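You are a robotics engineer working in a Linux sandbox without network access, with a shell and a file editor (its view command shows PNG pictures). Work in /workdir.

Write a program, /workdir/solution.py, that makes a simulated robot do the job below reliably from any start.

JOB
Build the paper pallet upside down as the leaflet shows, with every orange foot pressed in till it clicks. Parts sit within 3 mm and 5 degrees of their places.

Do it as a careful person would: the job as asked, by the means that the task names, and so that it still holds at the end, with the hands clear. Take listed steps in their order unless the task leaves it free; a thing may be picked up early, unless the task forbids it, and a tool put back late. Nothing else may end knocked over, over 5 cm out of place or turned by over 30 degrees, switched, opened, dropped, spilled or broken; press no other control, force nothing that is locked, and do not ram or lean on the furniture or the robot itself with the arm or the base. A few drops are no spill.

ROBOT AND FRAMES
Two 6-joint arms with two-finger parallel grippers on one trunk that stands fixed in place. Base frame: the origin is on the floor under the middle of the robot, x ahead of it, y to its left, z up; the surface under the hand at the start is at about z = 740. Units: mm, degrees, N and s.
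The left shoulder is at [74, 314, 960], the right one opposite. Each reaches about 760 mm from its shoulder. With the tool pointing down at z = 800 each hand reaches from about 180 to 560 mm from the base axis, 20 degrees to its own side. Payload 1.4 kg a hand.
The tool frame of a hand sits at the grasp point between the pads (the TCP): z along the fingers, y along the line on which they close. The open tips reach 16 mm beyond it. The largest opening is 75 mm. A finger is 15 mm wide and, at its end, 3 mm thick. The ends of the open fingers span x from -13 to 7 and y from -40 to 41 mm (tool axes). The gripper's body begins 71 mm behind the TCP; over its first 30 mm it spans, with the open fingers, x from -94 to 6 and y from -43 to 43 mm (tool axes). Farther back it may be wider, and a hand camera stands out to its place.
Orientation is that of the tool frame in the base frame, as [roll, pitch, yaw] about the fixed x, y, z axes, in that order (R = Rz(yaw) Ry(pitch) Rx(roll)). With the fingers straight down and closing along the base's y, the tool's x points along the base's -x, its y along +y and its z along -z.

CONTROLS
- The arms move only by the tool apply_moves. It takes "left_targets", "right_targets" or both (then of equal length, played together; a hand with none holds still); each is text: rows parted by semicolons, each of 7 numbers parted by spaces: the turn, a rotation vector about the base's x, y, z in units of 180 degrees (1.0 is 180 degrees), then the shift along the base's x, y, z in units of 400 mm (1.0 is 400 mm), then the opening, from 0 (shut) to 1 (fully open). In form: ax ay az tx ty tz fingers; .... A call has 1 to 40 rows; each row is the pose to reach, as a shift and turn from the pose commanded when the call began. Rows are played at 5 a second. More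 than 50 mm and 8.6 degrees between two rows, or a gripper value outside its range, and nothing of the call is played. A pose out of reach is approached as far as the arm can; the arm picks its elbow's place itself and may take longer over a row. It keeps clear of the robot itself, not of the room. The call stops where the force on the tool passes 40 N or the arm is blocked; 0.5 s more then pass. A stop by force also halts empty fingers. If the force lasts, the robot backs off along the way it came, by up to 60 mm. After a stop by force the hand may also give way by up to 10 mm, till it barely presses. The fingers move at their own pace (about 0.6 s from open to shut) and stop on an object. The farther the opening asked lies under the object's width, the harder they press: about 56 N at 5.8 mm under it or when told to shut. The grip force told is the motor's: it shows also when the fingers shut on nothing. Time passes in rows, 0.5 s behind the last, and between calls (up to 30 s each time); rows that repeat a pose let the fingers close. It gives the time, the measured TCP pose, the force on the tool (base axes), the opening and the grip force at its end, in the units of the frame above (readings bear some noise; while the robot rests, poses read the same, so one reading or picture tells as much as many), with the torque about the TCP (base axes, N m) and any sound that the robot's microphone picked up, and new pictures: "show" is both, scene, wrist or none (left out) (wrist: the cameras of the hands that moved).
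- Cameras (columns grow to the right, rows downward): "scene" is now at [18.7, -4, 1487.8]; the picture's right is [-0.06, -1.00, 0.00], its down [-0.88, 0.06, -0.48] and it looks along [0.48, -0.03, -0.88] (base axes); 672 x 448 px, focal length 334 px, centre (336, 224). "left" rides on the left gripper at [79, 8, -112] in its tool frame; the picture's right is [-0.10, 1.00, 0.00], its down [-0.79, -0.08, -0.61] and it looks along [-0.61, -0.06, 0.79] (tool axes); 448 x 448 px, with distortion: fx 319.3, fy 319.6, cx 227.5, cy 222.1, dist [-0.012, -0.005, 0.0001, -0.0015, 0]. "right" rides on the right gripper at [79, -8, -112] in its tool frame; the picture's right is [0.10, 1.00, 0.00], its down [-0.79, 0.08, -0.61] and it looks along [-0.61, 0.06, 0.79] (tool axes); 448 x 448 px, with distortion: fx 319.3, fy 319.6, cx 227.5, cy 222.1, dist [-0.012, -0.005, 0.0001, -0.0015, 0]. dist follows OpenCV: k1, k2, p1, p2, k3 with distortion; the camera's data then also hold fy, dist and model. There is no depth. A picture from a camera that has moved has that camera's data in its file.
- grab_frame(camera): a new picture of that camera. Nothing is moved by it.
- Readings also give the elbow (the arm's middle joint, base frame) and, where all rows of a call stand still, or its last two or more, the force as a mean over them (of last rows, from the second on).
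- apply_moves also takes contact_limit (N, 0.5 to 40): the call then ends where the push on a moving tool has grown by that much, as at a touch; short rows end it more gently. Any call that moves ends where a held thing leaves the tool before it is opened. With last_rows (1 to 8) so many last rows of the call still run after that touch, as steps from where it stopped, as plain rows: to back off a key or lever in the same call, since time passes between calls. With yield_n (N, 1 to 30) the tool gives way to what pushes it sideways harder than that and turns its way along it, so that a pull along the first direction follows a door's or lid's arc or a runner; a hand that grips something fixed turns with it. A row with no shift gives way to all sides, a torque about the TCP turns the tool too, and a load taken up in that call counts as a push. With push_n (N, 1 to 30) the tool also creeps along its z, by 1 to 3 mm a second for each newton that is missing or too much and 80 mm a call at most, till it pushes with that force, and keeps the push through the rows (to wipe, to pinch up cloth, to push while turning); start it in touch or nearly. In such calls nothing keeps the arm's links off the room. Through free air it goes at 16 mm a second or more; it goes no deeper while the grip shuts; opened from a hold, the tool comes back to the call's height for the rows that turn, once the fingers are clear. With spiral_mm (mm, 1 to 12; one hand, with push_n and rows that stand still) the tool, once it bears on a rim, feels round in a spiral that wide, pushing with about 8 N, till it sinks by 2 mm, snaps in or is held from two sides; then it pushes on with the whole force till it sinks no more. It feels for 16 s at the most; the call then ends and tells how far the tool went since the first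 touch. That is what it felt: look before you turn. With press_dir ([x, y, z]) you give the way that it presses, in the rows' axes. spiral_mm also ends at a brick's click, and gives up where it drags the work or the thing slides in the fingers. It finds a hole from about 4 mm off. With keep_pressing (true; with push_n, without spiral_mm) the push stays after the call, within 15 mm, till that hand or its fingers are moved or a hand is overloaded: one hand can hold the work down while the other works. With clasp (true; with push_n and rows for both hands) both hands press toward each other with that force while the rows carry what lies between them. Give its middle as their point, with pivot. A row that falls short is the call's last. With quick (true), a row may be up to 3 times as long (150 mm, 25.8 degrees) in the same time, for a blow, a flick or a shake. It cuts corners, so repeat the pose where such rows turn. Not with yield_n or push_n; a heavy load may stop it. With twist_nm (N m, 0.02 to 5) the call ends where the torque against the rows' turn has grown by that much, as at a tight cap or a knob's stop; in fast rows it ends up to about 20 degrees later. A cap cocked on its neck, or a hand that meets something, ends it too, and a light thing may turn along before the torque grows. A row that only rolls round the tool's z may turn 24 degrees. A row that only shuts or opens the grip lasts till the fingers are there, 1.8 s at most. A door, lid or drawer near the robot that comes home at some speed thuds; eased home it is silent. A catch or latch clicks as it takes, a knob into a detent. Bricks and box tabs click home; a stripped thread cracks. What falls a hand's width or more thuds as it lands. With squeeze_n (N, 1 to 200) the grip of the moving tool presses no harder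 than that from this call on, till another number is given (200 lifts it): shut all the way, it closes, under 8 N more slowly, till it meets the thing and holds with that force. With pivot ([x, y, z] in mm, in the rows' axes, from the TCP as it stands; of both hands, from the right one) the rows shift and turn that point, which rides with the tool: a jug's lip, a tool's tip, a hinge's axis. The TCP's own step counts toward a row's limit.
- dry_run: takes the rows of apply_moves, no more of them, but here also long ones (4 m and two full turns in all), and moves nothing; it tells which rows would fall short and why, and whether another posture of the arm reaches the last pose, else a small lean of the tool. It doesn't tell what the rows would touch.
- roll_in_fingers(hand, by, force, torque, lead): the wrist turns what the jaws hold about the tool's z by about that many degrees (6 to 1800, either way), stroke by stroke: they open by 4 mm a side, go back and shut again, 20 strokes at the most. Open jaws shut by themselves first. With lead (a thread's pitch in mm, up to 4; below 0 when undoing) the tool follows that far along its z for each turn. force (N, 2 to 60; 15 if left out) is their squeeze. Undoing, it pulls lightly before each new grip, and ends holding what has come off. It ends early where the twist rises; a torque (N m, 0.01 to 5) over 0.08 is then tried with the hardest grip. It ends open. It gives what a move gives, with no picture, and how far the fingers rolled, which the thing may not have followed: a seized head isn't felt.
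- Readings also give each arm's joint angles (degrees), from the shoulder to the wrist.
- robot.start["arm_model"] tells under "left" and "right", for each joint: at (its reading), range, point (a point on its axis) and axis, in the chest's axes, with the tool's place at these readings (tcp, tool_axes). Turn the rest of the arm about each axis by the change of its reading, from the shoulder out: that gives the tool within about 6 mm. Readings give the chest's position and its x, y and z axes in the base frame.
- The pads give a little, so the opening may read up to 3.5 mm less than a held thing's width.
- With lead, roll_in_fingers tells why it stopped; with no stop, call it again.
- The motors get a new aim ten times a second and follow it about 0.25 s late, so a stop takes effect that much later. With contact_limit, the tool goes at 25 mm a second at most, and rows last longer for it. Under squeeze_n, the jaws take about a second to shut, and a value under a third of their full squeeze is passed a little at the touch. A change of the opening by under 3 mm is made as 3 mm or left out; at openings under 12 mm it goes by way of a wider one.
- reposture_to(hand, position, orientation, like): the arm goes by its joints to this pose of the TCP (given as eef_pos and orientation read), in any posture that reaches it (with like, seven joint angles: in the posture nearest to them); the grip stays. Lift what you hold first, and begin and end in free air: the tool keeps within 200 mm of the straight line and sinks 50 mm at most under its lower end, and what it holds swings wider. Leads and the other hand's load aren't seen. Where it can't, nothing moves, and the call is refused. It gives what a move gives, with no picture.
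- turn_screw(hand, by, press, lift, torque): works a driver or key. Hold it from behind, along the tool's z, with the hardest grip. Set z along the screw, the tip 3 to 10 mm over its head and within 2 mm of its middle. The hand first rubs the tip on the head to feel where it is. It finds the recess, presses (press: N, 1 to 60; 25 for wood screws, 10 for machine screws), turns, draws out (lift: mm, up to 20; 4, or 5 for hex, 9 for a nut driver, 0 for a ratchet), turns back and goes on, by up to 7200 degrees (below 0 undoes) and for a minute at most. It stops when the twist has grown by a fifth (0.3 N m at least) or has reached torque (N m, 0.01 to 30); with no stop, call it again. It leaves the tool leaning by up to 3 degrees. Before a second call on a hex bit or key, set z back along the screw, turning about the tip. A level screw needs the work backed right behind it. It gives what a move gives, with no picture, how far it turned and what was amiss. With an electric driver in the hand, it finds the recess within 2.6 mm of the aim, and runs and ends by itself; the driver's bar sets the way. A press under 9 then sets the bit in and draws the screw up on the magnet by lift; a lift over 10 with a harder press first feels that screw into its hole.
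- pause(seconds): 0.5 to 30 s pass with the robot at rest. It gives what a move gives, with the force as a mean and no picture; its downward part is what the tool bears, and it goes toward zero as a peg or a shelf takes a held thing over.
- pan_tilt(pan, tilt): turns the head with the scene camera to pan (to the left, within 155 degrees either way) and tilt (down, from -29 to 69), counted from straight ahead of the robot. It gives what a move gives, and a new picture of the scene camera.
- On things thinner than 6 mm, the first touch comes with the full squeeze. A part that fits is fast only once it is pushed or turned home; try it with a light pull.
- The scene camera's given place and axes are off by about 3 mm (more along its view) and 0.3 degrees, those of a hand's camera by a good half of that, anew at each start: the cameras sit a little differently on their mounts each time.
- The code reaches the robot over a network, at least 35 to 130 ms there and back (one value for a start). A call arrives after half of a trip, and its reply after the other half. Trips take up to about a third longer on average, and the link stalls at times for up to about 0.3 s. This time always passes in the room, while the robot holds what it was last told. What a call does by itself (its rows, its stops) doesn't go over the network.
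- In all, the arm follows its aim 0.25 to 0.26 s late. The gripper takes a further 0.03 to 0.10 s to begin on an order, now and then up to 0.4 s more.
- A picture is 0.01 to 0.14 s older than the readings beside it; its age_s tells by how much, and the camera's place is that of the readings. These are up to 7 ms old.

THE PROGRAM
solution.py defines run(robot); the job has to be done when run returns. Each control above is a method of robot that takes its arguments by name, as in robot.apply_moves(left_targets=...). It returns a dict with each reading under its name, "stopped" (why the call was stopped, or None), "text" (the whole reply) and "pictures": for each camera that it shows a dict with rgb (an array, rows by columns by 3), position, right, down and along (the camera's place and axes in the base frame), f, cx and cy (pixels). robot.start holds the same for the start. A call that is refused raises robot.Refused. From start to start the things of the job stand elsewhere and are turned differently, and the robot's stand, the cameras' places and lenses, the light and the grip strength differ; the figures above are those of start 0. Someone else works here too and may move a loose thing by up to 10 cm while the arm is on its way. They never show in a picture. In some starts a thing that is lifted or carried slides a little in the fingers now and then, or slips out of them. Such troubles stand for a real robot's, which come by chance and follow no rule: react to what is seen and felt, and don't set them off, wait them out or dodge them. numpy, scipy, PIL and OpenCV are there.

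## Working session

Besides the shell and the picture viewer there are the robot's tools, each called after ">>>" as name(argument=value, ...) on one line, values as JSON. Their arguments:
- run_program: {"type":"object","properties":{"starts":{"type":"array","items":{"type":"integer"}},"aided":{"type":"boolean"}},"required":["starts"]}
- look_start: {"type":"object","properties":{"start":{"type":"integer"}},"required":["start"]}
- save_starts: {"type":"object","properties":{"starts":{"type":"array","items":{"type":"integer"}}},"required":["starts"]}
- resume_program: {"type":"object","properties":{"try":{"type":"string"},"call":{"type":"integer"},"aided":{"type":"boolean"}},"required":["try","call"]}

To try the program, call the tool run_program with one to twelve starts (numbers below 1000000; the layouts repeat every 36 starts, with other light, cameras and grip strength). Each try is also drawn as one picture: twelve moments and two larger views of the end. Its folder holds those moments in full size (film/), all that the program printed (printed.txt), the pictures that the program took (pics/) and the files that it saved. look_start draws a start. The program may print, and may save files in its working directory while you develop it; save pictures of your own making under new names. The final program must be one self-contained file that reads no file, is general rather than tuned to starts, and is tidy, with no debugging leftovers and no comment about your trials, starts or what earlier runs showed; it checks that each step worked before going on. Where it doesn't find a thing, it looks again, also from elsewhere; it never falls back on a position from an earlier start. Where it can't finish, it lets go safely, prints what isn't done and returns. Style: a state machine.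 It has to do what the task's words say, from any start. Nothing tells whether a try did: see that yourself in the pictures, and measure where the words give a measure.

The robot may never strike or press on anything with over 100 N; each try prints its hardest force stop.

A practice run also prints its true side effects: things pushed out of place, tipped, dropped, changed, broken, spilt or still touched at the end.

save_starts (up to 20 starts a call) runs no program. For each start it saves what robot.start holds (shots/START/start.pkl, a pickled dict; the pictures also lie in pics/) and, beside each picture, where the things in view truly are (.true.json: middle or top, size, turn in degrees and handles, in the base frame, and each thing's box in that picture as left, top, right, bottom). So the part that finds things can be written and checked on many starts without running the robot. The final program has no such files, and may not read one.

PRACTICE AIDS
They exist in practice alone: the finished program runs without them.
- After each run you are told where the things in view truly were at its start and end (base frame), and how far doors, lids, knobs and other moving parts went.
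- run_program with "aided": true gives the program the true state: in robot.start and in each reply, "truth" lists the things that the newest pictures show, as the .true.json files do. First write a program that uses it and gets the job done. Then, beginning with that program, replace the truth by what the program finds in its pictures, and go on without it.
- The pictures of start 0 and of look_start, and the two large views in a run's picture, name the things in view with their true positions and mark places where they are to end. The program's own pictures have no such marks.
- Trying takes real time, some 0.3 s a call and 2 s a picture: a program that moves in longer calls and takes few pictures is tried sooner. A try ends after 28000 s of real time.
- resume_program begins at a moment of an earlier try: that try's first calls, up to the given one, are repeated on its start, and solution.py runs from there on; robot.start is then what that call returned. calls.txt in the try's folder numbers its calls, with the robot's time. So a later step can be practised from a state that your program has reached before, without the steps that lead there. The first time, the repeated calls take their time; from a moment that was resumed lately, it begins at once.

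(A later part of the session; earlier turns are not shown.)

```bash
cd /workdir && cat src/e_plan.py && cat src/i_hand.py
```

```text
# ------------------------------------------------------------------ grasps

DOWN = np.diag([-1.0, 1, -1])
PAD = np.array([-3.0, 0, 1])
FINGER_END = 16.0
ROBOT_BODY = [Part("robot", pose((0, 0, 585)), [(np.array([166.0, 440, 300]), 0.0, False)]),
              Part("robot", pose((0, 0, 1200)), [(np.array([60.0, 60, 400]), 0.0, True)])] + [
              Part("robot", pose(arm_base(side)), [(np.array([55.0, 55, 90]), 0.0, True)]) for side in SIDES]


def finger_rows(width):
    """Slices through a finger, from its tip back: z, least and greatest x, inner and outer y."""
    z = np.array([14.0, 4, -8, -21, -35, -49, -63])
    back = np.interp(z, [-58, -48, -35, -20, 0, 16], [-95, -80, -59, -39, -16, -6])
    return np.c_[z, back, np.full(7, 6.0), np.full(7, width / 2), width / 2 + 4 + 0.3 * (14 - z)]


def hand_balls(side, width):
    """Balls that fill the hand at an opening: x, y, z and radius in the tool's frame."""
    balls = [(x, y, -84, 18) for x in (-80, -56, -32, -8) for y in (-28, 0, 28)]
    balls += [(-44, 0, -125, 38), (-44, 0, -190, 68), (25, 0, -128, 12), (55, 0, -128, 12), (87, 8 * SIDES[side], -123, 20)]
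    for z, back, front, inner, outer in finger_rows(width):
        radius = (outer - inner) / 2
        for x in np.linspace(back + radius, front - radius, 2 if z > 0 else 4):
            balls += [(x, sense * (inner + radius), z, radius) for sense in (-1, 1)]
    return np.array(balls)


def part_balls(part):
    if part.kind == "runner":
        return np.array([(x, y, 0, 11) for x in np.linspace(-142, 142, 15) for y in (-20, 0, 20)])
    return np.array([(0, 0, z, 26) for z in ((-24, 0, 28) if part.kind == "foot" else (-16, 16))])


def clearance(tools, balls, obstacles):
    """For each tool pose, the least gap between its balls and the table or the obstacles, up to 30."""
    points = (tools[:, :3, :3] @ balls[:, :3].T + tools[:, :3, 3:]).transpose(0, 2, 1).reshape(-1, 3)
    radii = np.tile(balls[:, 3], len(tools))
    low, high = points.T - radii - 30, points.T + radii + 30
    gaps = np.minimum(points[:, 2] - TABLE - radii, 30)
    for obstacle in obstacles:
        least, most = obstacle.bounds()
        near = np.flatnonzero((low[0] < most[0]) & (high[0] > least[0]) & (low[1] < most[1]) & (high[1] > least[1])
                              & (low[2] < most[2]))
        gaps[near] = np.minimum(gaps[near], obstacle.distance(points[near]) - radii[near] - obstacle.margin)
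    return gaps.reshape(len(tools), -1).min(axis=1)


def first_touch(tools, balls, part):
    """The middle of the ball that first meets the part as the tool goes through these poses."""
    points = np.array([carry(tool, balls[:, :3]) for tool in tools])
    gaps = part.distance(points) - balls[:, 3]
    step = np.maximum(gaps.min(axis=1), 0).argmin()
    return points[step, gaps[step].argmin()]


class Grasp:
    """A way to hold a part: how far along it, how the hand leans against it, and the width held.

    An awkward grasp may also stop short of the part's middle, or close askew to it.
    With no width, it is a touch with the tips of the shut fingers.
    """

    def __init__(self, along, lean, width, cost=0.0, short=0.0, skew=0.0):
        self.along, self.lean, self.width, self.cost, self.short, self.skew = along, lean, width, cost, short, skew
        self.opening = 72 if skew else min(width + 16, 72) if width else 0
        self.point = PAD + short * UP if width else np.array([-6 * np.sign(lean), 0, FINGER_END])

    def tools(self, part, side):
        """The tool poses that hold the part in this way."""
        turn = rot_y(self.lean) @ DOWN
        if part.kind == "runner":
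            tip = FINGER_END * math.cos(math.radians(self.lean)) + 6 * abs(math.sin(math.radians(self.lean)))
            return part.at @ SPINS[[0, len(SPINS) // 2]] @ pose((self.along, 0, tip - 4.5), turn)
        first = UP if abs(part.axis[2]) < 0.8 else part.place - arm_base(side)
        across = unit(np.cross(part.axis, first))
        frame = pose(part.place + part.axis * self.along, np.c_[np.cross(across, part.axis), across, part.axis])
        return frame @ SPINS @ pose(turn=rot_x(self.skew) @ turn) @ pose(-self.point)


def hole_slant(along, lean):
    """How slantwise the hand's camera sees the best hole of a runner that is held in this way; infinite if it sees none."""
    holes = (np.array([[-HOLE_OUT, 0, 0], [HOLE_OUT, 0, 0]]) - [along, 0, 0]) @ rot_y(lean) @ DOWN
    angles = np.degrees(np.arctan2(79 - holes[:, 0], 115 + holes[:, 2]))
    return np.where((angles > 9) & (angles < 51), np.abs(angles - lean), np.inf).min()


SPINS = np.array([pose(turn=rot_z(angle)) for angle in range(0, 360, 12)])
GRASPS = {
    "core": [Grasp(16, lean, 44, 0.004 * abs(lean)) for lean in range(-64, 65, 8)]
            + [Grasp(21, lean, 44, 0.5 + (short / 11) ** 2, short) for lean in (-56, -62, -66, -69) for short in (7, 13, 19)],
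    "foot": [Grasp(35, lean, 48, 0.008 * abs(lean)) for lean in range(-84, 85, 6)],
    "runner": [Grasp(along, lean, 58, 0.01 * abs(along) + (hole_slant(along, lean) / 50) ** 2)
               for along in range(-90, 91, 15) for lean in range(-45, 28, 9) if hole_slant(along, lean) < 90],
}
PRESSES = [Grasp(FOOT_HALF, lean, 0) for lean in range(-60, 31, 3)]
STROKE = Grasp(0, 0, 0)
AWKWARD_GRASPS = {
    "core": [Grasp(along, lean, 44, (short / 11) ** 2, short) for along in (-16, 0, 16, 23) for short in (0, 7, 13, 19)
             for lean in range(-132, 133, 6)],
    "foot": [Grasp(along, sense * lean, width, (short / 9) ** 2 + (skew / 22) ** 2, short, skew)
             for along, width in ((35, 48), (8, 34), (-14, 34), (-30, 34)) for short in (0, 6, 11) for skew in (0, -18, 18, -34, 34)
             for lean in range(24, 157, 12) for sense in (-1, 1) if short < 11 or width < 48]
            + [Grasp(-34, lean, 34, 2.4 + (skew / 22) ** 2, 14, skew) for lean in range(-156, -131, 6) for skew in (0, -18, 18)],
    "runner": [Grasp(along, lean, 58, 0.01 * abs(along)) for along in range(-125, 126, 25) for lean in range(-60, 61, 15)],
}


def backed_off(tools, share=1.0):
    """Where the hand waits and looks before it goes in to these poses."""
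    return shifted(tools, share * (35 * UP - 55 * tools[..., :3, 2]))


def reach_costs(arm, tools, width, obstacles):
    """How awkward it is to go to each pose, back off from it and lift from it; infinite if it can't be done."""
    ways = np.array([tools, backed_off(tools, 0.35), backed_off(tools), raised(tools, 70)])
    beyond = arm.calibration.overreach(ways)
    ways[..., :3, 3] -= beyond
    beyond = np.linalg.norm(beyond, axis=-1)
    joints = arm.calibration.joints(ways)
    room = np.minimum(joint_room(joints[0]), joint_room(joints[1:]).min(axis=0) + 2)
    costs = np.full(len(tools), np.inf)
    fit = np.flatnonzero((room > 3) & (beyond[0] == 0) & (beyond[1] < 4) & (tools[:, 2, 2] < 0.15))
    if len(fit):
        gap = clearance(ways[:3, fit].reshape(-1, 4, 4), hand_balls(arm.side, width), obstacles).reshape(3, -1).min(axis=0)
        lean = np.arccos(-tools[fit, 2, 2].clip(-1, 1))
        bend = np.degrees(np.sqrt((arm.calibration.slack(tools[fit]) + 1.8) / 64.5)) - 8
        costs[fit] = (np.where(gap > 0.5, 2.5 * np.exp(-gap.clip(0) / 4), np.inf) + 2 * np.exp(-room[fit] / 8)
                      + 2 * np.exp(-bend / 10) + 0.6 * lean ** 2 + 0.5 * np.abs(tools[fit, 2, 1]) + tools[fit, 2, 1] ** 2)
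    for failed in arm.failed_poses:
        costs += np.exp(-(((tools - failed)[:, :3] / [0.4, 0.4, 0.4, 40]) ** 2).sum(axis=(1, 2)))
    return costs


class Stand:
    """A pose in which a part rests, with the cost and the best tool pose for each arm and grasp there."""

    def __init__(self, part, arms, grasps, obstacles, cost=0.0):
        self.part, self.cost = part, cost
        self.options = [(arm, grasp) for arm in arms for grasp in grasps]
        tools = np.array([grasp.tools(part, arm.side) for arm, grasp in self.options])
        costs = np.empty(tools.shape[:2])
        for arm, opening in {(arm, grasp.opening) for arm, grasp in self.options}:
            these = [(a, grasp.opening) == (arm, opening) for a, grasp in self.options]
            costs[these] = reach_costs(arm, tools[these].reshape(-1, 4, 4), opening, obstacles).reshape(-1, tools.shape[1])
        self.costs = costs.min(axis=1) + [grasp.cost / 2 for _, grasp in self.options]
        self.tools = tools[np.arange(len(tools)), costs.argmin(axis=1)]


class Transfer:
    """One arm taking a part at one tool pose and putting it down at another."""

    def __init__(self, part, arm, grasp, take, put, cost, goal=None):
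        self.part, self.arm, self.grasp, self.take, self.put = part, arm, grasp, take, put
        self.cost, self.origin, self.goal, self.slot = cost, part.at, goal, None

    @classmethod
    def between(cls, source, target):
        costs = source.costs + target.costs + source.cost + target.cost
        best = int(costs.argmin())
        return cls(source.part, *source.options[best], source.tools[best], target.tools[best], costs[best], target.part.at)


def cheapest_route(sources, relays, targets):
    """The cheapest chain of up to three transfers from a source to a target: its cost and its first transfer."""
    onward = {target: 0.0 for target in targets}
    for _ in range(2):
        onward.update({relay: min(Transfer.between(relay, stand).cost + rest for stand, rest in onward.items())
                       for relay in relays})
    routes = [(Transfer.between(source, stand), rest) for source in sources for stand, rest in onward.items()]
    return min(((first.cost + rest, first) for first, rest in routes), key=lambda route: route[0], default=(np.inf, None))


# -------------------------------------------------------------------- hand

PARKED = np.array([-75.0, 0, 95, 85, 90, -30])
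SQUEEZE = 25.0
CARRY_HEIGHT = TABLE + 165  # A runner that tips in the fingers still passes over the cores.
WIDE = (10, 6, 4, 3, 2, 2)
SWEEP = [(330, 0, 0), (480, 40, 15), (590, 150, 35), (600, 380, 35), (500, 580, 25), (420, 300, 5), (270, 560, 0), (250, 250, -10)]


class Entry:
    """How a kind of part goes in: tipped about its end, so that one edge catches, then slid home and set upright."""

    def __init__(self, end, lean, start, finish, within):
        self.end, self.lean, self.start, self.finish, self.within = pose(end * UP), lean, start, finish, within

    def pose(self, level, way, along, height, lean=1.0):
        """The pose of the part's end: so far along the way, with its lowest edge so high."""
        edge = CORE_RADIUS * math.sin(math.radians(lean * self.lean)) * np.linalg.norm(way)
        return nudged(level @ self.end, np.r_[along * way + (height + edge) * UP, lean * self.lean * np.cross(UP, way)])


ENTRIES = {"core": Entry(-CORE_HALF, 12, -2.5, 1.5, 2.2), "runner": Entry(-RUNNER_HALF[2], 8, 1.2, -1.0, 1.2),
           "foot": Entry(-FOOT_HALF, 0, 0, 0, 1.4)}


class Hand(Arm):
    """An arm with its camera and the part that it holds."""

    def __init__(self, link, side, world):
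        super().__init__(link, side)
        self.world = world
        self.held = self.hold = self.sight = None

    @property
    def obstacles(self):
        return [thing for thing in self.world.things if thing is not self.held] + ROBOT_BODY

    def view(self):
        """A picture from the hand with the gripper masked, and the camera's pose on the tool."""
        view, tool = self.link.view(self.side), self.tool
        mount = inverse(self.read_pose()) @ view.camera
        view.camera = tool @ mount
        finger = [(x, y, z) for z, back, front, inner, outer in finger_rows(self.width)
                  for x in (back, front + 1) for y in (inner - 2, outer + 2)]
        finger += [(x, self.width / 2 + y, FINGER_END + 2) for x in (-7, 7) for y in (-2, 5)]
        body = [(x, y, z) for x in (-96, 8) for y in (-62, 62) for z in (-62, -90)]
        for solid in (finger, np.array(finger) * [1, -1, 1], body):
            paint(view.free, view.pixels(carry(tool, solid)), 0)
        return view, mount

    def follow_held(self, view):
        """Fits the held part's pose between the fingers, then masks it."""
        part, tool = self.held, self.tool
        axes = np.kron(np.eye(2), tool[:3, :3].T)
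        part.at = tool @ self.hold
        end_on = part.kind == "foot" and angle_between(part.axis, view.eye - part.place) < 12
        spreads = ([1.5, 2, 1.5, 0.7, 1.5, 0.7], [10 if part.kind == "runner" else 6, 2, 6] + ([0.7] * 3 if end_on else [3, 10, 3]))
        best_fit(view, part, [Freedom([part], tool[:3, 3], axes * np.c_[spread]) for spread in spreads], self.world.things)
        self.hold = inverse(tool) @ part.at
        view.free[widened(view.covered_by(part), 2) > 0] = 0

    def fit_surroundings(self, view, loaded):
        """Fits the camera and the things near it, leaving out parts that don't match; also tells if most did."""
        world, tool = self.world, self.tool
        doubt = self.calibration.doubt(self.q, self.way) + loaded * np.diag([1.5, 1.5, 2.5, 0.3, 0.3, 0.3]) ** 2
        camera = Freedom(None, tool[:3, 3], np.linalg.cholesky(doubt).T)
        parts = [part for part in world.parts if part is not self.held and np.linalg.norm(part.place - tool[:3, 3]) < 300]
        screens = [thing for thing in world.things if thing is not self.held and thing not in [world.deck] + parts]
        expected = 0
        for attempt in range(3):
            riders = [part for part in parts if part in world.seated()]
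            freedoms = [Freedom.level([world.deck] + riders, 2, 0.5)] * world.jolted
            freedoms += [Freedom.level([part], *((0.7, 0.3) if part in riders else (3, 3))) for part in parts]
            fit = Fit(view, [world.deck] + parts, [camera] + freedoms, screens)
            (fit.search() if np.trace(doubt[:3, :3]) > 60 else fit).refine(WIDE)
            expected = max(expected, fit.shown.sum())
            wrong = [part for part, shown in zip(parts, fit.shown[1:]) if shown > 3 and fit.count(part) < 0.55 * shown]
            if not wrong or attempt == 2:
                break
            fit.undo()
            parts, screens = [part for part in parts if part not in wrong], screens + wrong
        return fit, not fit.contradicts(world.deck) and (expected < 25 or fit.matched.sum() > 0.35 * expected)

    def look(self, loaded=False):
        """Learns from a picture where the tool and the things round it truly are; looks twice if it makes no sense."""
        world, deck_before, trust = self.world, self.world.deck.at, self.calibration.P.copy()
        for last in (False, True):
            view, mount = self.view()
            if self.held:
                self.follow_held(view)
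            fit, plausible = self.fit_surroundings(view, loaded)
            note("look", view, fit)  #DEV
            say("   look" + " IMPLAUSIBLE" * (not plausible), " ".join("%s%d/%d" % (p.kind[0], m, s) for p, m, s in zip(fit.parts, fit.matched, fit.shown) if s), twist_between(self.tool, view.camera @ inverse(mount)))  #DEV
< truncated lines 269-289 >
...match(self, part):
        """The share of a part's edges that the last picture bears out."""
        guess, others = Part(part.kind, part.at), [thing for thing in self.world.things if thing is not part]
        return Fit(self.sight.view, [guess], [Freedom.level([guess], 1.5, 1.5)], others).refine((4, 3, 2)).share(guess)

    def inspect(self, part):
        """Fits a part to the last picture, allowing that it is raised or tilted; tells whether it is there."""
        tilt, slot = 2 if part.kind == "runner" else 6, self.world.slot_at(part)
        best = (0.0, part.at)
        for at in [part.at] + ([nearest_pose(part, at) for at in slot.guesses()] if slot else []):
            part.at = at
            freedoms = [Freedom.level([part], 1.5, 0.7, 0.5), Freedom.level([part], 3, 2, 4, tilt),
                        Freedom.level([part], 7, 4, 5, 2 * tilt)]
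            share = best_fit(self.sight.view, part, freedoms[part.kind == "runner":], self.world.things)
            best = (share, part.at) if share > best[0] + 0.07 else best
            if best[0] > 0.75:
                break
        part.at = best[1]
        return best[0] > (0.8 if slot and slot.kind == "core" and slot.shows(self.sight.view) else 0.6)

    def inspect_propped(self, part):
        """Tries whether a part lies on or against others; tells whether it was found so."""
        best = (0.6, None)
        for at in part.propped():
            guess = Part(part.kind, at)
            fit = Fit(self.sight.view, [guess], [Freedom.level([guess], 5, 4, 7, 8)],
                      [thing for thing in self.world.things if thing is not part]).refine(WIDE)
            if fit.count(guess) > 25 and guess.bottom > TABLE - 6:
                best = max(best, (fit.share(guess), guess.at), key=lambda match: match[0])
        say("   propped", best[0], best[1] is not None and twist_between(part.at, best[1]))  #DEV
        if best[1] is not None:
            part.at, part.seen_from = best[1], None
        return best[1] is not None

    def find(self, part):
        """Makes sure where a loose part lies; one that is not there is forgotten."""
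        self.look()
        world, slot = self.world, self.world.slot_at(part)
        if not slot:
            if part in self.sight.parts and self.sight.share(part) > 0.7:
                return
            others = [thing for thing in world.things if thing is not part]
            survey = Survey(self.sight.view, world.outline)
            found, quality = survey.likeliest(part.kind, survey.evidence(part.kind, others), world.ground(part.place), others)
            say("   refound", quality, found and (found.place, found.axis))  #DEV
            if quality > 0.72:
                part.at = nearest_pose(part, found.at)
                return
        if not self.inspect(part) and not self.inspect_propped(part):
            world.forget(part)
            world.doubted.append(part.place)
            if slot:
                slot.seen_empty = True
            raise Mishap("a %s is not where it was" % part.kind)

    def sweep(self):
        """Looks over this side of the table from above for the missing parts, till one is found."""
        world, known = self.world, len(self.world.parts)
        for x, y, lean in SWEEP:
            place = np.array([x, y * SIDES[self.side], TABLE + 200])
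            tool = pose(place, rot_z(heading(place - arm_base(self.side))) @ rot_y(-lean) @ DOWN)
            if len(world.parts) == known and np.isfinite(reach_costs(self, tool[None], self.opening, self.obstacles)[0]):
                self.travel(tool)
                self.look()
                world.seek_parts(Survey(self.sight.view, world.outline))
        self.park()

    def travel(self, goal):
        """Goes to a tool pose by the lowest way that keeps clear of all things."""
        balls = hand_balls(self.side, max(self.width, self.opening))
        if self.held:
            load = part_balls(self.held)
            balls = np.vstack([balls, np.c_[carry(self.hold, load[:, :3]), load[:, 3]]])
        start, ways = self.tool, []
        lowest = CARRY_HEIGHT if self.held and self.held.kind == "runner" else min(start[2, 3], goal[2, 3])
        for level in lowest + np.arange(0, 301, 30):
            first, last = (raised(end, max(0.0, level - end[2, 3])) for end in (start, goal))
            rise, sink = self.line(start, first, 25), self.line(last, goal, 20)
            over = self.calibration.joints(last)
            path = np.clip([self.q] + rise + list(np.linspace(rise[-1], over, 24)) + sink, JOINT_LOW + 2, JOINT_HIGH - 2)
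            tools = np.array([self.calibration.tool(q) for q in path])
            gaps = clearance(tools, balls, self.obstacles)
            run = np.r_[0, np.cumsum(np.linalg.norm(np.diff(tools[:, :3, 3], axis=0), axis=1))]
            wanted = np.minimum(22, np.minimum(gaps[0] + 0.15 * run, gaps[-1] + 0.15 * (run[-1] - run)))
            ways.append(((gaps - wanted).min(), np.vstack([path[1:len(rise) + 3], path[[-len(sink) - 1]], path[-len(sink) - 1:]])))
            if ways[-1][0] > -2:
                break
        lack, path = max(ways, key=lambda way: way[0])
        if lack < -2: say("   tight way", round(lack, 1))  #DEV
        if lack < -18:
            raise Mishap("the %s arm finds no clear way" % self.side)
        self.follow(path, rest=2)

    def park(self):
        if np.abs(self.q - PARKED).max() > 5:
            self.travel(self.calibration.tool(PARKED))
        if self.held:
            self.held.at = self.tool @ self.hold

    def approach(self, goal, within):
        """Goes in to a pose, and once more with most of its miss taken off if it comes to rest too far from it."""
        start = self.tool
        self.glide(goal, 6, free=False)
        miss = goal[:3, 3] - self.tool[:3, 3]
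        say("   approach", miss)  #DEV
        if np.linalg.norm(miss) > within:
            self.glide(nudged(goal, 0.6 * twist_between(goal, start)), 8, free=False)
            self.glide(shifted(goal, np.clip(0.65 * miss, -6, 6)), 6, free=False)
            say("   again", goal[:3, 3] - self.tool[:3, 3])  #DEV

    def take(self, transfer):
        """Grips and lifts the part that has just been found."""
        part, grasp = transfer.part, transfer.grasp
        grip = inverse(transfer.origin) @ transfer.take
        goal, change = part.at @ grip, twist_between(transfer.origin, part.at)
        gap = clearance(np.array([goal, backed_off(goal, 0.35)]), hand_balls(self.side, self.opening), self.obstacles).min()
        say("   found", change, "gap", round(gap, 1))  #DEV
        if np.linalg.norm(change[:3]) > 20 or np.linalg.norm(change[3:]) > 15 or gap < -3:
            raise Mishap("a %s lies otherwise than planned" % part.kind)
        before = self.match(part)
        self.glide(backed_off(goal, 0.35))
        self.look()
        if self.match(part) < 0.7 * before:
            raise Mishap("a %s is gone from before the fingers" % part.kind)
        self.approach(part.at @ grip, 3.0)
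        self.grip(0, 6, squeeze_n=SQUEEZE)
        say("   gripped", self.width)  #DEV
        if not grasp.width - 7 < self.width < grasp.width + 5 + abs(grasp.skew) / 3:
            self.let_go(grasp.opening)
            raise Mishap("the fingers missed a %s" % part.kind)
        self.held, self.hold = part, inverse(self.tool) @ part.at
        self.hold = nudged(self.hold, np.r_[0, -self.hold[1, 3], 0, 0, 0, 0] * (not grasp.skew))
        self.glide(raised(self.tool, 70))
        self.look()

    def let_go(self, opening):
        self.held = None
        self.grip(opening)
        self.glide(backed_off(self.tool))

    def check_room(self, goal):
        """Makes sure that the hand, as it now holds its part, can bring it to this pose."""
        tool = goal @ inverse(self.hold)
        gap = clearance(tool[None], hand_balls(self.side, self.width), self.obstacles)[0]
        say("   room", round(gap, 1), np.linalg.norm(self.calibration.overreach(tool)))  #DEV
        if gap < -5 or np.linalg.norm(self.calibration.overreach(tool)) > 8:
            raise Mishap("a %s lies awkwardly in the fingers" % self.held.kind)

    def set_down(self, goal, put, opening):
        """Puts the held part down on a level surface, much as planned."""
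        part = self.held
        self.travel(raised(put, 45))
        self.look()
        rest = Part(part.kind, put @ self.hold)
        if abs(goal[2, 2]) > 0.9:
            rest.at = nearest_pose(rest, goal)
        floor = Part(part.kind, goal).bottom
        rest.at = raised(rest.at, floor - rest.bottom)
        self.check_room(rest.at)
        for sink in (3, 8):
            self.glide(raised(rest.at, -sink) @ inverse(self.hold), 5, free=False)
            self.look(loaded=True)
            say("   down", twist_between(rest.at, part.at), round(part.bottom - floor, 1))  #DEV
            if part.bottom < floor + 2:
                break
        part.at = part.at_rest(floor)
        self.let_go(opening)

    def way_in(self, slot):
        """The direction in which the held part can best be tipped over its slot; zero if in none."""
        level, entry = nearest_pose(self.held, slot.aim), ENTRIES[slot.kind]
        ways = [sense * level[:3, 1] for sense in (-1, 1)] if slot.kind == "runner" else SPINS[::2, :3, 0]
        tools = np.array([entry.pose(level, way, 0, 0) for way in ways]) @ inverse(self.hold @ entry.end)
        costs = reach_costs(self, tools, self.width, self.obstacles)
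        return ways[costs.argmin()] if entry.lean and np.isfinite(costs.min()) else np.zeros(3)

    def seat(self, slot, put):
        """Brings the held part into its slot, trying again with each miss taken off; tells whether it is in."""
        part, entry, touch = self.held, ENTRIES[slot.kind], FIRST_TOUCH[slot.kind]
        self.travel(raised(put, touch + 45))
        self.look()
        way, offset, misses, tries = self.way_in(slot), np.zeros(6), 0, 0
        say("   way", way, way @ self.tool[:3, :3])  #DEV
        for attempt in range(20):
            level = slot.trial(part, tries)
            self.check_room(level)
            command = nudged(entry.pose(level, way, entry.start, touch + 4), offset) @ inverse(self.hold @ entry.end)
            joints = self.calibration.joints(command)
            self.descend(command, 16)
            self.look()
            level, grip = slot.trial(part, tries), inverse(self.hold @ entry.end)
            miss = twist_between(entry.pose(level, way, entry.start, touch + 4), part.at @ entry.end)
            error = twist_between(self.calibration.tool(joints) @ inverse(grip), part.at @ entry.end)
            offset += (-error - offset) * (0.7 if attempt else 1) * [1, 1, 1, 0, 0, slot.kind == "runner"]
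            off = np.linalg.norm(miss[:2]) + HOLE_OUT * abs(math.radians(miss[5])) * (slot.kind == "runner")
            say("   hover", attempt, "miss", miss, "error", error, self.force)  #DEV
            compare(self, part)  #DEV
            if error[2] > 16:
                return False
            misses += 1
            if off > entry.within * (0.8 + 0.2 * misses):
                continue
            depth = touch - 12 if slot.kind == "foot" else -3
            steps = [(entry.start, depth, 1), (entry.finish, depth, 1), (0, depth, 0)] if way.any() else [(0, depth, 0)]
            poses = [self.tool] + [entry.pose(level, way, *step) @ grip for step in steps]
            poses[1] = shifted(poses[1], miss[:3] * [1, 1, 0])
            self.follow([q for a, b in zip(poses, poses[1:]) for q in self.line(a, b, 3.5)], free=False)
            self.world.jolted, misses, tries = True, 0, tries + 1
            self.look(loaded=True)
            say("   peck", attempt, twist_between(nearest_pose(part, slot.aim), part.at), slot.heights(part), self.force)  #DEV
            compare(self, part)  #DEV
            if slot.heights(part).max() < touch - (3.5 if slot.kind == "runner" else 6):
                if slot.kind == "foot":
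                    self.glide(raised(poses[-1], -depth), 6, free=False)
                return True
            if tries > 6:
                break
        return False

    def press(self, slot, tool):
        """Presses a foot with the shut fingers, harder and harder till it clicks; tells whether it did."""
        touch = inverse(slot.part.at) @ tool
        self.opening = 0
        self.travel(backed_off(tool, 0.6))
        self.look()
        tool = slot.part.at @ touch
        self.glide(raised(tool, 22))
        self.approach(raised(tool, 7), 3.5)
        self.glide(raised(self.tool, -10), 3, free=False)
        light, clicks = self.aim, self.link.clicks
        with suppress(Mishap):  # The arm stops by itself where it can press no harder.
            for force in range(12, 37, 2 + 2 * slot.presses):
                self.play([light + self.bearing(force)] * 2)
                say("   force", force, self.force)  #DEV
                if self.link.clicks > clicks or np.linalg.norm(self.force) > 34:
                    break
            self.play([light] * 2)
        self.glide(backed_off(tool, 0.6))
        return self.link.clicks > clicks

    def rake(self, transfer):
        """Strokes the part that has just been found toward the robot."""
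        moved = transfer.part.place - transfer.origin[:3, 3]
        if np.linalg.norm(moved) > 20:
            raise Mishap("a %s lies otherwise than planned" % transfer.part.kind)
        self.glide(raised(shifted(transfer.take, moved), 25))
        self.look()
        moved = transfer.part.place - transfer.origin[:3, 3]
        self.glide(raised(shifted(transfer.take, moved), -3), 4, free=False)
        say("   hooked", transfer.take[:3, 3] + moved - self.tool[:3, 3], self.force)  #DEV
        self.link.view(self.side)  #DEV
        self.glide(shifted(transfer.put, moved), 4, free=False)
        say("   raked", transfer.put[:3, 3] + moved - self.tool[:3, 3], self.force)  #DEV
        self.link.view(self.side)  #DEV
        self.glide(raised(self.tool, 70))

    def pull(self, transfer):
        """Draws the deck along with the shut fingers in one of its holes, making up for what the wrist yields."""
        self.opening = 0
        self.travel(raised(transfer.take, 70))
        self.look()
        self.glide(raised(transfer.take, 35))
        self.approach(raised(transfer.take, 20), 3.0)
        self.glide(transfer.take, 5, free=False)
        way = unit((transfer.put - transfer.take)[:3, 3])
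        goal, extra = shifted(transfer.put, (RECESS_RADIUS - 5) * way), 0.0
        for _ in range(3):
            self.glide(shifted(goal, extra * way), 4, free=False)
            short = (goal - self.tool)[:3, 3] @ way
            say("   pulled", short, goal[:3, 3] - self.tool[:3, 3], self.force)  #DEV
            if short < 4:
                break
            extra = min(extra + short, 30)
        self.glide(shifted(self.tool, -8 * way), 4, free=False)
        self.glide(raised(self.tool, 80))
```

```bash
cd /workdir && cat src/c_parts.py && cat src/g_pallet.py
```

```text
# ------------------------------------------------------------------- parts
# Each part's frame lies in its middle. Solids are (half sizes, centre height, round).

TABLE = 740.0
CORE_RADIUS, CORE_BORE, CORE_HALF = 22.0, 18.0, 30.0
SHAFT_RADIUS, FLANGE_RADIUS, FOOT_HALF, FLANGE_UNDER = 16.8, 24.0, 41.0, 29.0
DECK_HALF, RUNNER_HALF = np.array([200.0, 150, 10]), np.array([150.0, 29, 8])
COLUMNS, HOLE_OUT = (-160.0, 0.0, 160.0), 110.0
HOLES = [(x, y) for x in COLUMNS for y in (-HOLE_OUT, HOLE_OUT)]
RECESS_DEPTH, RECESS_RADIUS, DISC_RADIUS = 10.0, 23.3, 16.3
RUNNER_HOLE, CHAMFER, RUNNER_BORE_DEPTH = 18.2, 1.2, 6.0

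# For each kind, the ways it can rest: the tilt of its axis and the height of its middle.
RESTS = {"deck": [(0, DECK_HALF[2])], "runner": [(0, RUNNER_HALF[2])], "core": [(0, CORE_HALF), (90, CORE_RADIUS)],
         "foot": [(0, FOOT_HALF), (84.1, 21.0), (180, FOOT_HALF)]}

SOLIDS = {
    "deck": [(DECK_HALF, 0.0, False)],
    "runner": [(RUNNER_HALF, 0.0, False)],
    "core": [(np.array([CORE_RADIUS, CORE_RADIUS, CORE_HALF]), 0.0, True)],
    "foot": [(np.array([SHAFT_RADIUS, SHAFT_RADIUS, 35.0]), -6.0, True),
             (np.array([FLANGE_RADIUS, FLANGE_RADIUS, 6.0]), 35.0, True)],
}

# Kinds of edge, by what tells their inner side from their outer side, and the pixels by which blur shifts each.
WARM, BRIGHT, DISC, ORANGE, GLOSS, PALE, TUBE, BORE = EDGE_KINDS = range(8)
BLEED = np.array([0.2, -0.2, 0.0, 0.0, 0.1, 0.3, 0.0, -0.2])


def circle(centre, radius, count, kind, inward=False):
    angle = (np.arange(count) + 0.5) * 2 * np.pi / count
    out = np.c_[np.cos(angle), np.sin(angle), np.zeros(count)]
    return np.c_[centre + radius * out, np.cross(UP, out), -out if inward else out, np.full(count, kind)]


def segment(start, end, outward, spacing, kind):
    start, end = np.asarray(start, float), np.asarray(end, float)
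    count = max(2, int(np.linalg.norm(end - start) / spacing))
    along = (np.arange(count)[:, None] + 0.5) / count
    return np.c_[start + (end - start) * along, np.tile(np.r_[unit(end - start), unit(outward), kind], (count, 1))]


def rays_hit(solids, eye, points, grow=0.0, beyond=np.inf):
    """Which rays from the eye meet the solids, no farther than so much beyond their point."""
    way = points - eye
    reach = 1 + beyond / np.linalg.norm(way, axis=1)
    way = np.where(np.abs(way) < 1e-6, 1e-6, way)
    hit = np.zeros(len(points), bool)
    for half, height, is_round in solids:
        origin = eye - [0, 0, height]
        a, b = (-half - grow - origin) / way, (half + grow - origin) / way
        near, far = np.minimum(a, b).max(axis=1), np.maximum(a, b).min(axis=1)
        if is_round:
            square = (way[:, :2] ** 2).sum(axis=1)
            middle = -(way[:, :2] @ origin[:2]) / square
            room = middle ** 2 - (origin[:2] @ origin[:2] - (half[0] + grow) ** 2) / square
            span = np.sqrt(np.maximum(room, 0))
            near, far = np.maximum(near, middle - span), np.minimum(far, middle + span)
        hit |= (near < far) & (far > 0) & (near < reach)
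    return hit


class Part:
    """A thing on the table: its kind, its pose and the solids that it fills."""

    def __init__(self, kind, at, solids=None):
        self.kind, self.at = kind, at
        self.solids = solids or SOLIDS[kind]
        self.failures, self.seen_from, self.margin = 0, None, 0.0

    @property
    def place(self):
        return self.at[:3, 3]

    @property
    def axis(self):
        return self.at[:3, 2]

    def distance(self, points):
        """Signed distance of points from the part's surface."""
        local = (points - self.place) @ self.at[:3, :3]
        best = np.inf
        for half, height, is_round in self.solids:
            gap = np.abs(local - [0, 0, height]) - half
            if is_round:
                gap = np.stack([np.hypot(local[..., 0], local[..., 1]) - half[0], gap[..., 2]], axis=-1)
            best = np.minimum(best, np.linalg.norm(np.maximum(gap, 0), axis=-1) + np.minimum(gap.max(axis=-1), 0))
        return best

    def hulls(self):
        """For each solid, points whose convex hull it is."""
        out = []
        for half, height, is_round in self.solids:
            ring = circle(0, 1, 16, 0)[:, :2] if is_round else np.array([[1, 1], [1, -1], [-1, 1], [-1, -1]])
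            points = np.array([(x, y, z) for x, y in ring for z in (-1, 1)]) * half + height * UP
            out.append(carry(self.at, points))
        return out

    @property
    def bottom(self):
        return min(hull[:, 2].min() for hull in self.hulls())

    def at_rest(self, floor):
        """The pose in which the part comes to rest when it is let go on a level surface."""
        lean = angle_between(self.axis, UP)
        lean = min(lean, 180 - lean) if self.kind == "core" else lean
        tilt, height = min(RESTS[self.kind], key=lambda rest: abs(rest[0] - lean))
        way = self.axis if 0 < tilt < 180 else self.at[:3, 0]
        return pose(np.r_[self.place[:2], floor + height], rot_z(heading(way)) @ rot_y(tilt))

    def propped(self):
        """The poses, higher or with one end higher, that look much alike from where the part was first seen."""
        if self.seen_from is None:
            return []
        half = self.at[:3, 0] * RUNNER_HALF[0] if self.kind == "runner" else self.axis * FOOT_HALF
        ends = [[end + (self.seen_from - end) * up / (self.seen_from - end)[2] for up in range(-20, 61, 20)]
                for end in (self.place - half, self.place + half)]
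        return [pose((a + b) / 2, swing(half, b - a) @ self.at[:3, :3]) for a in ends[0] for b in ends[1]
                if abs(np.linalg.norm(b - a) / np.linalg.norm(2 * half) - 1) < 0.15]

    def bounds(self):
        """The lowest and the highest corner of a box round the part."""
        half = np.max([half + abs(height) * UP for half, height, _ in self.solids], axis=0)
        reach = np.abs(self.at[:3, :3]) @ half
        return self.place - reach, self.place + reach

    def hides(self, eye, points, grow, beyond):
        back = inverse(self.at)
        return rays_hit(self.solids, carry(back, eye), carry(back, points), grow, beyond)

    def edges(self, eye):
        """Points, directions, outward normals and kinds of the edges seen from the eye."""
        local_eye = carry(inverse(self.at), eye)
        rows = getattr(self, "_%s_edges" % self.kind)(local_eye)
        turn = self.at[:3, :3].T
        points, along = carry(self.at, rows[:, :3]), rows[:, 3:6] @ turn
        normal = unit(np.cross(points - eye, along))
        normal *= np.where((normal * (rows[:, 6:9] @ turn)).sum(axis=1) < 0, -1, 1)[:, None]
        return points, along, normal, rows[:, 9].astype(int)

    @staticmethod
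    def _board_edges(half, eye, spacing, free_kind):
        rows = []
        for out in np.array([[1.0, 0, 0], [-1, 0, 0], [0, 1, 0], [0, -1, 0]]):
            middle, run = (out + UP) * half, np.cross(UP, out) * (half - 3)
            wall_seen = (eye - middle) @ out > 0.1 * abs(eye[2])
            rows.append(segment(middle - run, middle + run, out, spacing, BRIGHT if wall_seen else free_kind))
        return rows

    def _deck_edges(self, eye):
        rows = self._board_edges(DECK_HALF, eye, 10, WARM)
        for hole in [np.array([x, y, DECK_HALF[2]]) for x, y in HOLES]:
            disc = circle(hole - RECESS_DEPTH * UP, DISC_RADIUS, 24, DISC, inward=True)
            at_mouth = disc[:, :3] + (eye - disc[:, :3]) * RECESS_DEPTH / (eye[2] - disc[0, 2])
            rows.append(disc[np.linalg.norm(at_mouth - hole, axis=1) < RECESS_RADIUS - 1.5])
            if np.linalg.norm(eye - hole) < 260:
                rows.append(circle(hole, RECESS_RADIUS, 24, BRIGHT, inward=True))
        return np.vstack(rows)

    def _runner_edges(self, eye):
        rows = self._board_edges(RUNNER_HALF, eye, 6, PALE)
        for x in (-HOLE_OUT, HOLE_OUT):
            rows.append(circle(np.array([x, 0, RUNNER_HALF[2] - CHAMFER / 2]), RUNNER_HOLE + CHAMFER / 2, 24, PALE, inward=True))
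        return np.vstack(rows)

    def _outline(self, eye, rims, tubes, kind):
        """The outline of a round part with these rims (height, radius) and walls (from, to, radius)."""
        rows = [circle(height * UP, radius, 32, kind) for height, radius in rims]
        away = max(np.hypot(eye[0], eye[1]), 1e-6)
        for low, high, radius in tubes:
            if away > radius + 1:
                for sense in (-1, 1):
                    out = rot_z(heading(eye) + sense * math.degrees(math.acos(radius / away)))[:, 0]
                    rows.append(segment(radius * out + low * UP, radius * out + high * UP, out, 4, kind))
        rows = np.vstack(rows)
        normal = unit(np.cross(rows[:, :3] - eye, rows[:, 3:6]))
        normal *= np.sign((normal * (rows[:, :3] - np.clip(rows[:, 2:3], -25, 35) * UP)).sum(axis=1))[:, None]
        rows[:, 6:9] = normal
        return rows[~rays_hit(self.solids, eye, rows[:, :3] + 1.4 * normal)]

    def _core_edges(self, eye):
        rows = [self._outline(eye, [(-CORE_HALF, CORE_RADIUS), (CORE_HALF, CORE_RADIUS)],
                              [(-CORE_HALF, CORE_HALF, CORE_RADIUS)], TUBE)]
        if abs(eye[2]) - CORE_HALF > 0.3 * np.hypot(eye[0], eye[1]):
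            rows.append(circle(np.sign(eye[2]) * (CORE_HALF - 0.7) * UP, CORE_BORE, 28, BORE, inward=True))
        return np.vstack(rows)

    def _foot_edges(self, eye):
        rims = [(-FOOT_HALF, SHAFT_RADIUS - 1.5), (FLANGE_UNDER, FLANGE_RADIUS), (FOOT_HALF - 1, FLANGE_RADIUS - 0.3)]
        tubes = [(-FOOT_HALF + 4, FLANGE_UNDER, SHAFT_RADIUS), (FLANGE_UNDER, FOOT_HALF - 1, FLANGE_RADIUS)]
        rows = self._outline(eye, rims, tubes, ORANGE)
        if eye[2] > FOOT_HALF:
            rows[rows[:, 2] == FOOT_HALF - 1, 9] = GLOSS
        return rows


# ------------------------------------------------------------------ pallet

STEPS = ("core", "runner", "foot")
CORE_SEAT = DECK_HALF[2] - RECESS_DEPTH + CORE_HALF
RUNNER_SEAT = CORE_SEAT + CORE_HALF - RUNNER_BORE_DEPTH + RUNNER_HALF[2]
FOOT_SEAT = RUNNER_SEAT + RUNNER_HALF[2] - FLANGE_UNDER
MARKS = {"core": [(0, 0, -CORE_HALF), (0, 0, CORE_HALF)], "runner": [(-HOLE_OUT, 0, 0), (HOLE_OUT, 0, 0)],
         "foot": [(0, 0, FLANGE_UNDER)]}
PLAY = {"core": 1.3, "runner": 1.0, "foot": 0.0}
MARGINS = {"core": 0.0, "runner": 4.0, "foot": 0.0}  # A touch on its end tips a seated runner off.
LET_GO = {"core": 0.0, "runner": 0.0, "foot": 38.0}
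FIRST_TOUCH = {"core": RECESS_DEPTH, "runner": RUNNER_BORE_DEPTH, "foot": FOOT_HALF + FLANGE_UNDER - LET_GO["foot"]}


class Slot:
    """A place of the finished pallet, the slots that it rests on, and the part that fills it."""

    def __init__(self, kind, deck, on_deck, supports=()):
        self.kind, self.deck, self.on_deck, self.supports = kind, deck, on_deck, supports
        self.part, self.clicked, self.presses = None, False, 0
        self.seen_empty, self.best_match, self.alarms = False, 0.0, 0

    @property
    def at(self):
        return self.deck.at @ self.on_deck

    @property
    def release(self):
        """The pose in which the hand lets the part go."""
        return raised(self.at, LET_GO[self.kind])

    @property
    def aim(self):
        """The pose of release, as the parts beneath truly lie."""
        aim, beneath = self.release, [slot.part for slot in self.supports]
        if self.kind == "runner":
            first, second = (core.place for core in beneath)
            aim = pose(np.r_[(first + second)[:2] / 2, aim[2, 3]], rot_z(heading(second - first)))
        elif self.kind == "foot":
            aim[:2, 3] = min(carry(beneath[0].at, MARKS["runner"]), key=lambda hole: np.linalg.norm(hole - aim[:3, 3]))[:2]
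        return aim

    def trial(self, part, failed):
        """The pose to aim the part at, ever farther to alternate sides after so many failed tries."""
        way = rot_z(heading(self.at[:3, 0]) + (180 if self.kind == "runner" else 137) * failed)[:, 0]
        return shifted(nearest_pose(part, self.aim), way * min(1.8 * failed, 1.2 + 0.5 * failed))

    def heights(self, part):
        """How far the part's marks lie above the pose of release."""
        return carry(part.at, MARKS[self.kind])[:, 2] - carry(nearest_pose(part, self.release), MARKS[self.kind])[:, 2]

    def holds(self, part):
        """Whether the part sits in this slot, as far as pictures can tell."""
        off = carry(part.at, MARKS[self.kind]) - carry(nearest_pose(part, self.at), MARKS[self.kind])
        return np.linalg.norm(off[:, :2], axis=1).max() < 6 and off[:, 2].max() < {"core": 4, "runner": 3, "foot": 8}[self.kind]

    def settled(self, part):
        """The part's pose as far as this slot allows it."""
        middle = np.r_[self.aim[:2, 3], self.at[2, 3]]
        off = (part.place - middle) * [1, 1, 0]
        return pose(middle + unit(off) * min(np.linalg.norm(off), PLAY[self.kind]), rot_z(heading(part.at[:, 0])))

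    def guesses(self):
        """The poses that a part may have come to here: seated, on the rim, or caught in it askew."""
        poses = [self.at, raised(self.at, {"core": RECESS_DEPTH, "runner": RUNNER_BORE_DEPTH, "foot": 30}[self.kind])]
        for out, up, tilt, ways in ((5, 5, 15, SPINS[::4]), (21, 4, 61, SPINS[::2])) if self.kind == "core" else ():
            poses += [nudged(self.at, np.r_[out * way + up * UP, tilt * np.cross(UP, way)]) for way in ways[:, :3, 0]]
        return poses

    def shows(self, view):
        """What the hole for a core or a foot shows: "hole" if it is plainly empty, "foot", or None."""
        if self.kind == "core":
            return "hole" if shows_floor(view, self.at[:3, 3] - CORE_HALF * UP) else None
        top = raised(self.supports[0].part.at, RUNNER_HALF[2])
        pixels = view.pixels(np.vstack([np.r_[self.aim[:2, 3], top[2, 3]], carry(top, [(x, 18, 0) for x in (-70, 0, 70)])]))
        light, redness = view.sample(view.light, pixels), view.sample(view.redness, pixels)
        return "hole" if light[0] < np.median(light[1:]) - 1.05 else "foot" if redness[0] > 0.45 else None

    @property
    def ready(self):
        return self.part is None and all(support.part for support in self.supports)

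    def fill(self, part):
        if self.part:
            self.part.margin = 0.0
        self.part, self.clicked, self.presses, self.best_match = part, False, 0, 0.0
        if part:
            part.at, part.margin = self.settled(part), MARGINS[self.kind]


def pallet_slots(deck):
    cores = {(x, y): Slot("core", deck, pose((x, y, CORE_SEAT))) for x, y in HOLES}
    runners = {x: Slot("runner", deck, pose((x, 0, RUNNER_SEAT), rot_z(90)), [cores[x, -HOLE_OUT], cores[x, HOLE_OUT]])
               for x in COLUMNS}
    return [*cores.values(), *runners.values()] + [Slot("foot", deck, pose((x, y, FOOT_SEAT)), [runners[x]]) for x, y in HOLES]


def nearest_pose(part, at):
    """Of the poses that look just like `at`, the one nearest to the part's own."""
    if part.kind in ("deck", "runner"):
        return at if at[:3, 0] @ part.at[:3, 0] > 0 else at @ pose(turn=rot_z(180))
    reversed_ = part.kind == "core" and part.axis @ at[:3, 2] < 0
    return pose(at[:3, 3], swing(part.axis, -at[:3, 2] if reversed_ else at[:3, 2]) @ part.at[:3, :3])


class World:
    """What is known of the table: its outline, the leaflet, the deck, the parts and the pallet's slots."""

    def __init__(self):
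        self.outline = self.leaflet = self.deck = self.deck_found = None
        self.parts, self.slots, self.doubted = [], [], []
        self.scene_error, self.jolted = np.eye(4), False

    @property
    def things(self):
        return [thing for thing in (self.deck, self.leaflet) if thing] + self.parts

    def seated(self):
        return [slot.part for slot in self.slots if slot.part]

    def loose(self, kind=None):
        return [part for part in self.parts if part not in self.seated() and kind in (None, part.kind)]

    def missing(self, kind):
        return COUNTS[kind] - sum(part.kind == kind for part in self.parts)

    def ground(self, place):
        """The point of the table or the deck beneath this place."""
        on_deck = self.deck.distance(np.r_[place[:2], self.deck.place[2]]) < 0
        return np.r_[place[:2], TABLE + 2 * DECK_HALF[2] * on_deck]

    def slot_at(self, part):
        """The slot, ready for its part, at which this part lies; or None."""
        return next((slot for slot in self.slots if slot.kind == part.kind and slot.ready
                     and np.linalg.norm(slot.at[:2, 3] - part.place[:2]) < 28 and part.place[2] > slot.at[2, 3] - 8), None)

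    def forget(self, part):
        """Takes a part for missing, and all that rested on it for loose."""
        self.parts.remove(part)
        for slot in self.slots:
            if slot.part is part or not all(support.part for support in slot.supports):
                slot.fill(None)

    def discover(self, view):
        """Finds table, leaflet and deck in a picture of the scene camera, and how that camera sits."""
        self.outline = table_outline(view)
        if self.outline is None:
            return False
        survey = Survey(view, self.outline)
        self.leaflet = survey.leaflet()
        self.deck = survey.find("deck", self.things)
        if self.deck:
            given = view.camera
            mount = Freedom(None, view.eye, np.diag([2.5, 2.5, 4, 0.25, 0.25, 0.25]))
            Fit(view, [self.deck], [mount, Freedom.level([self.deck], 20, 2)]).refine((3, 2, 2))
            self.scene_error, view.camera = inverse(given) @ view.camera, given
            self.slots, self.deck_found = pallet_slots(self.deck), self.deck.at
        return self.deck is not None

    def follow_deck(self, survey):
        """Notices if the deck has been moved; tells whether it was found."""
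        deck, riders = Part("deck", self.deck.at), self.seated()
        fit = Fit(survey.view, [deck], [Freedom.level([deck], 4, 1.5)], self.parts).refine((4, 3, 2, 2))
        if fit.share(deck) < 0.55:
            deck = survey.find("deck", [thing for thing in self.things if thing not in [self.deck] + riders])
            if deck is None:
                return False
        motion = nearest_pose(self.deck, deck.at) @ inverse(self.deck.at)
        corners = self.deck.hulls()[0]
        say("deck", np.abs(carry(motion, corners) - corners).max(), fit.share(fit.parts[0]))  #DEV
        if np.abs(carry(motion, corners) - corners).max() > 1.5:
            for thing in [self.deck] + riders:
                thing.at = motion @ thing.at
        self.jolted = False
        return True

    def looks_seated(self, slot, view):
        """Whether the scene camera still shows the slot's part; a core under a runner shows only through the hole."""
        if slot.kind == "foot":
            return slot.shows(view) != "hole"
        if any(slot in other.supports for other in self.slots if other.part):
            holes = [other for other in self.slots if other.ready and np.allclose(other.on_deck[:2, 3], slot.on_deck[:2, 3])]
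            return all(hole.shows(view) for hole in holes)
        part = Part(slot.kind, slot.part.at)
        others = [thing for thing in self.things if thing is not slot.part]
        fit = Fit(view, [part], [Freedom.level([part], 1.5, 1)], others).refine((3, 2, 2))
        slot.best_match = max(slot.best_match, fit.share(part))
        return fit.shown[0] < 12 or fit.share(part) > max(0.45, slot.best_match - 0.22)

    def follow_seated(self, view):
        """Forgets the parts that no longer look seated, unless their slots have often raised this alarm."""
        for slot in self.slots[::-1]:
            if slot.part and slot.alarms < 3 and not self.looks_seated(slot, view):
                say("lost", slot.kind, slot.part.place, "seated", slot.best_match)  #DEV
                slot.alarms += 1
                self.forget(slot.part)

    def follow_loose(self, view, held):
        """Fits the loose parts to a picture, and forgets those that aren't where they were."""
        for part in [part for part in self.loose() if part not in held]:
            at = part.at
            fit = Fit(view, [part], [Freedom.level([part], 4, 4)], self.things).refine((3, 2, 2))
            if np.linalg.norm(part.place - at[:3, 3]) < 3:
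                part.at = at
            if fit.shown[0] > 12 and fit.share(part) < 0.6:
                say("lost", part.kind, at[:3, 3], fit.shown, fit.matched)  #DEV
                self.forget(part)

    def seek_in_slot(self, view, slot):
        """The part that lies unknown at this slot, or None."""
        middle = slot.at[None, :3, 3]
        if any(part.distance(middle)[0] < 10 or part.hides(view.eye, middle, 10, 0)[0] for part in self.loose()):
            return None
        if slot.kind != "runner" and slot.shows(view) != {"core": None, "foot": "foot"}[slot.kind]:
            return None
        parts = [Part(slot.kind, at) for at in slot.guesses()]
        fits = [Fit(view, [part], [Freedom.level([part], 1.5, 1.5)], self.things).refine((2, 2)) for part in parts]
        shares = [fit.matched[0] / max(fit.shown[0], 20) for fit in fits]
        shares[0] += 0.15
        if max(shares) > {"core": 0.55, "runner": 0.75, "foot": 0.0}[slot.kind]:
            say("found in slot", slot.kind, slot.at[:3, 3], np.array(shares) * 100)  #DEV
            return parts[np.argmax(shares)]
        return None

    def seek_parts(self, survey):
        """Looks for the missing parts: in the slots, then on the table and the deck."""
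        for slot in self.slots:
            part = slot.ready and not slot.seen_empty and self.missing(slot.kind) and self.seek_in_slot(survey.view, slot)
            if part:
                self.parts.append(part)
        for kind in ("foot", "runner", "core"):
            while self.missing(kind):
                part = survey.find(kind, self.things, self.doubted)
                if part is None:
                    break
                say("found", part.kind, part.place, part.axis, round(survey.last, 2))  #DEV
                part.seen_from = survey.view.eye
                self.parts.append(part)

    def update(self, view, held):
        """Brings all up to date from a picture of the scene camera; tells whether the deck was found."""
        if self.deck is None and not self.discover(view):
            return False
        view.camera = view.camera @ self.scene_error
        survey = Survey(view, self.outline)
        if not self.follow_deck(survey):
            return False
        self.follow_seated(view)
        self.follow_loose(view, held)
        self.seek_parts(survey)
        return True
```

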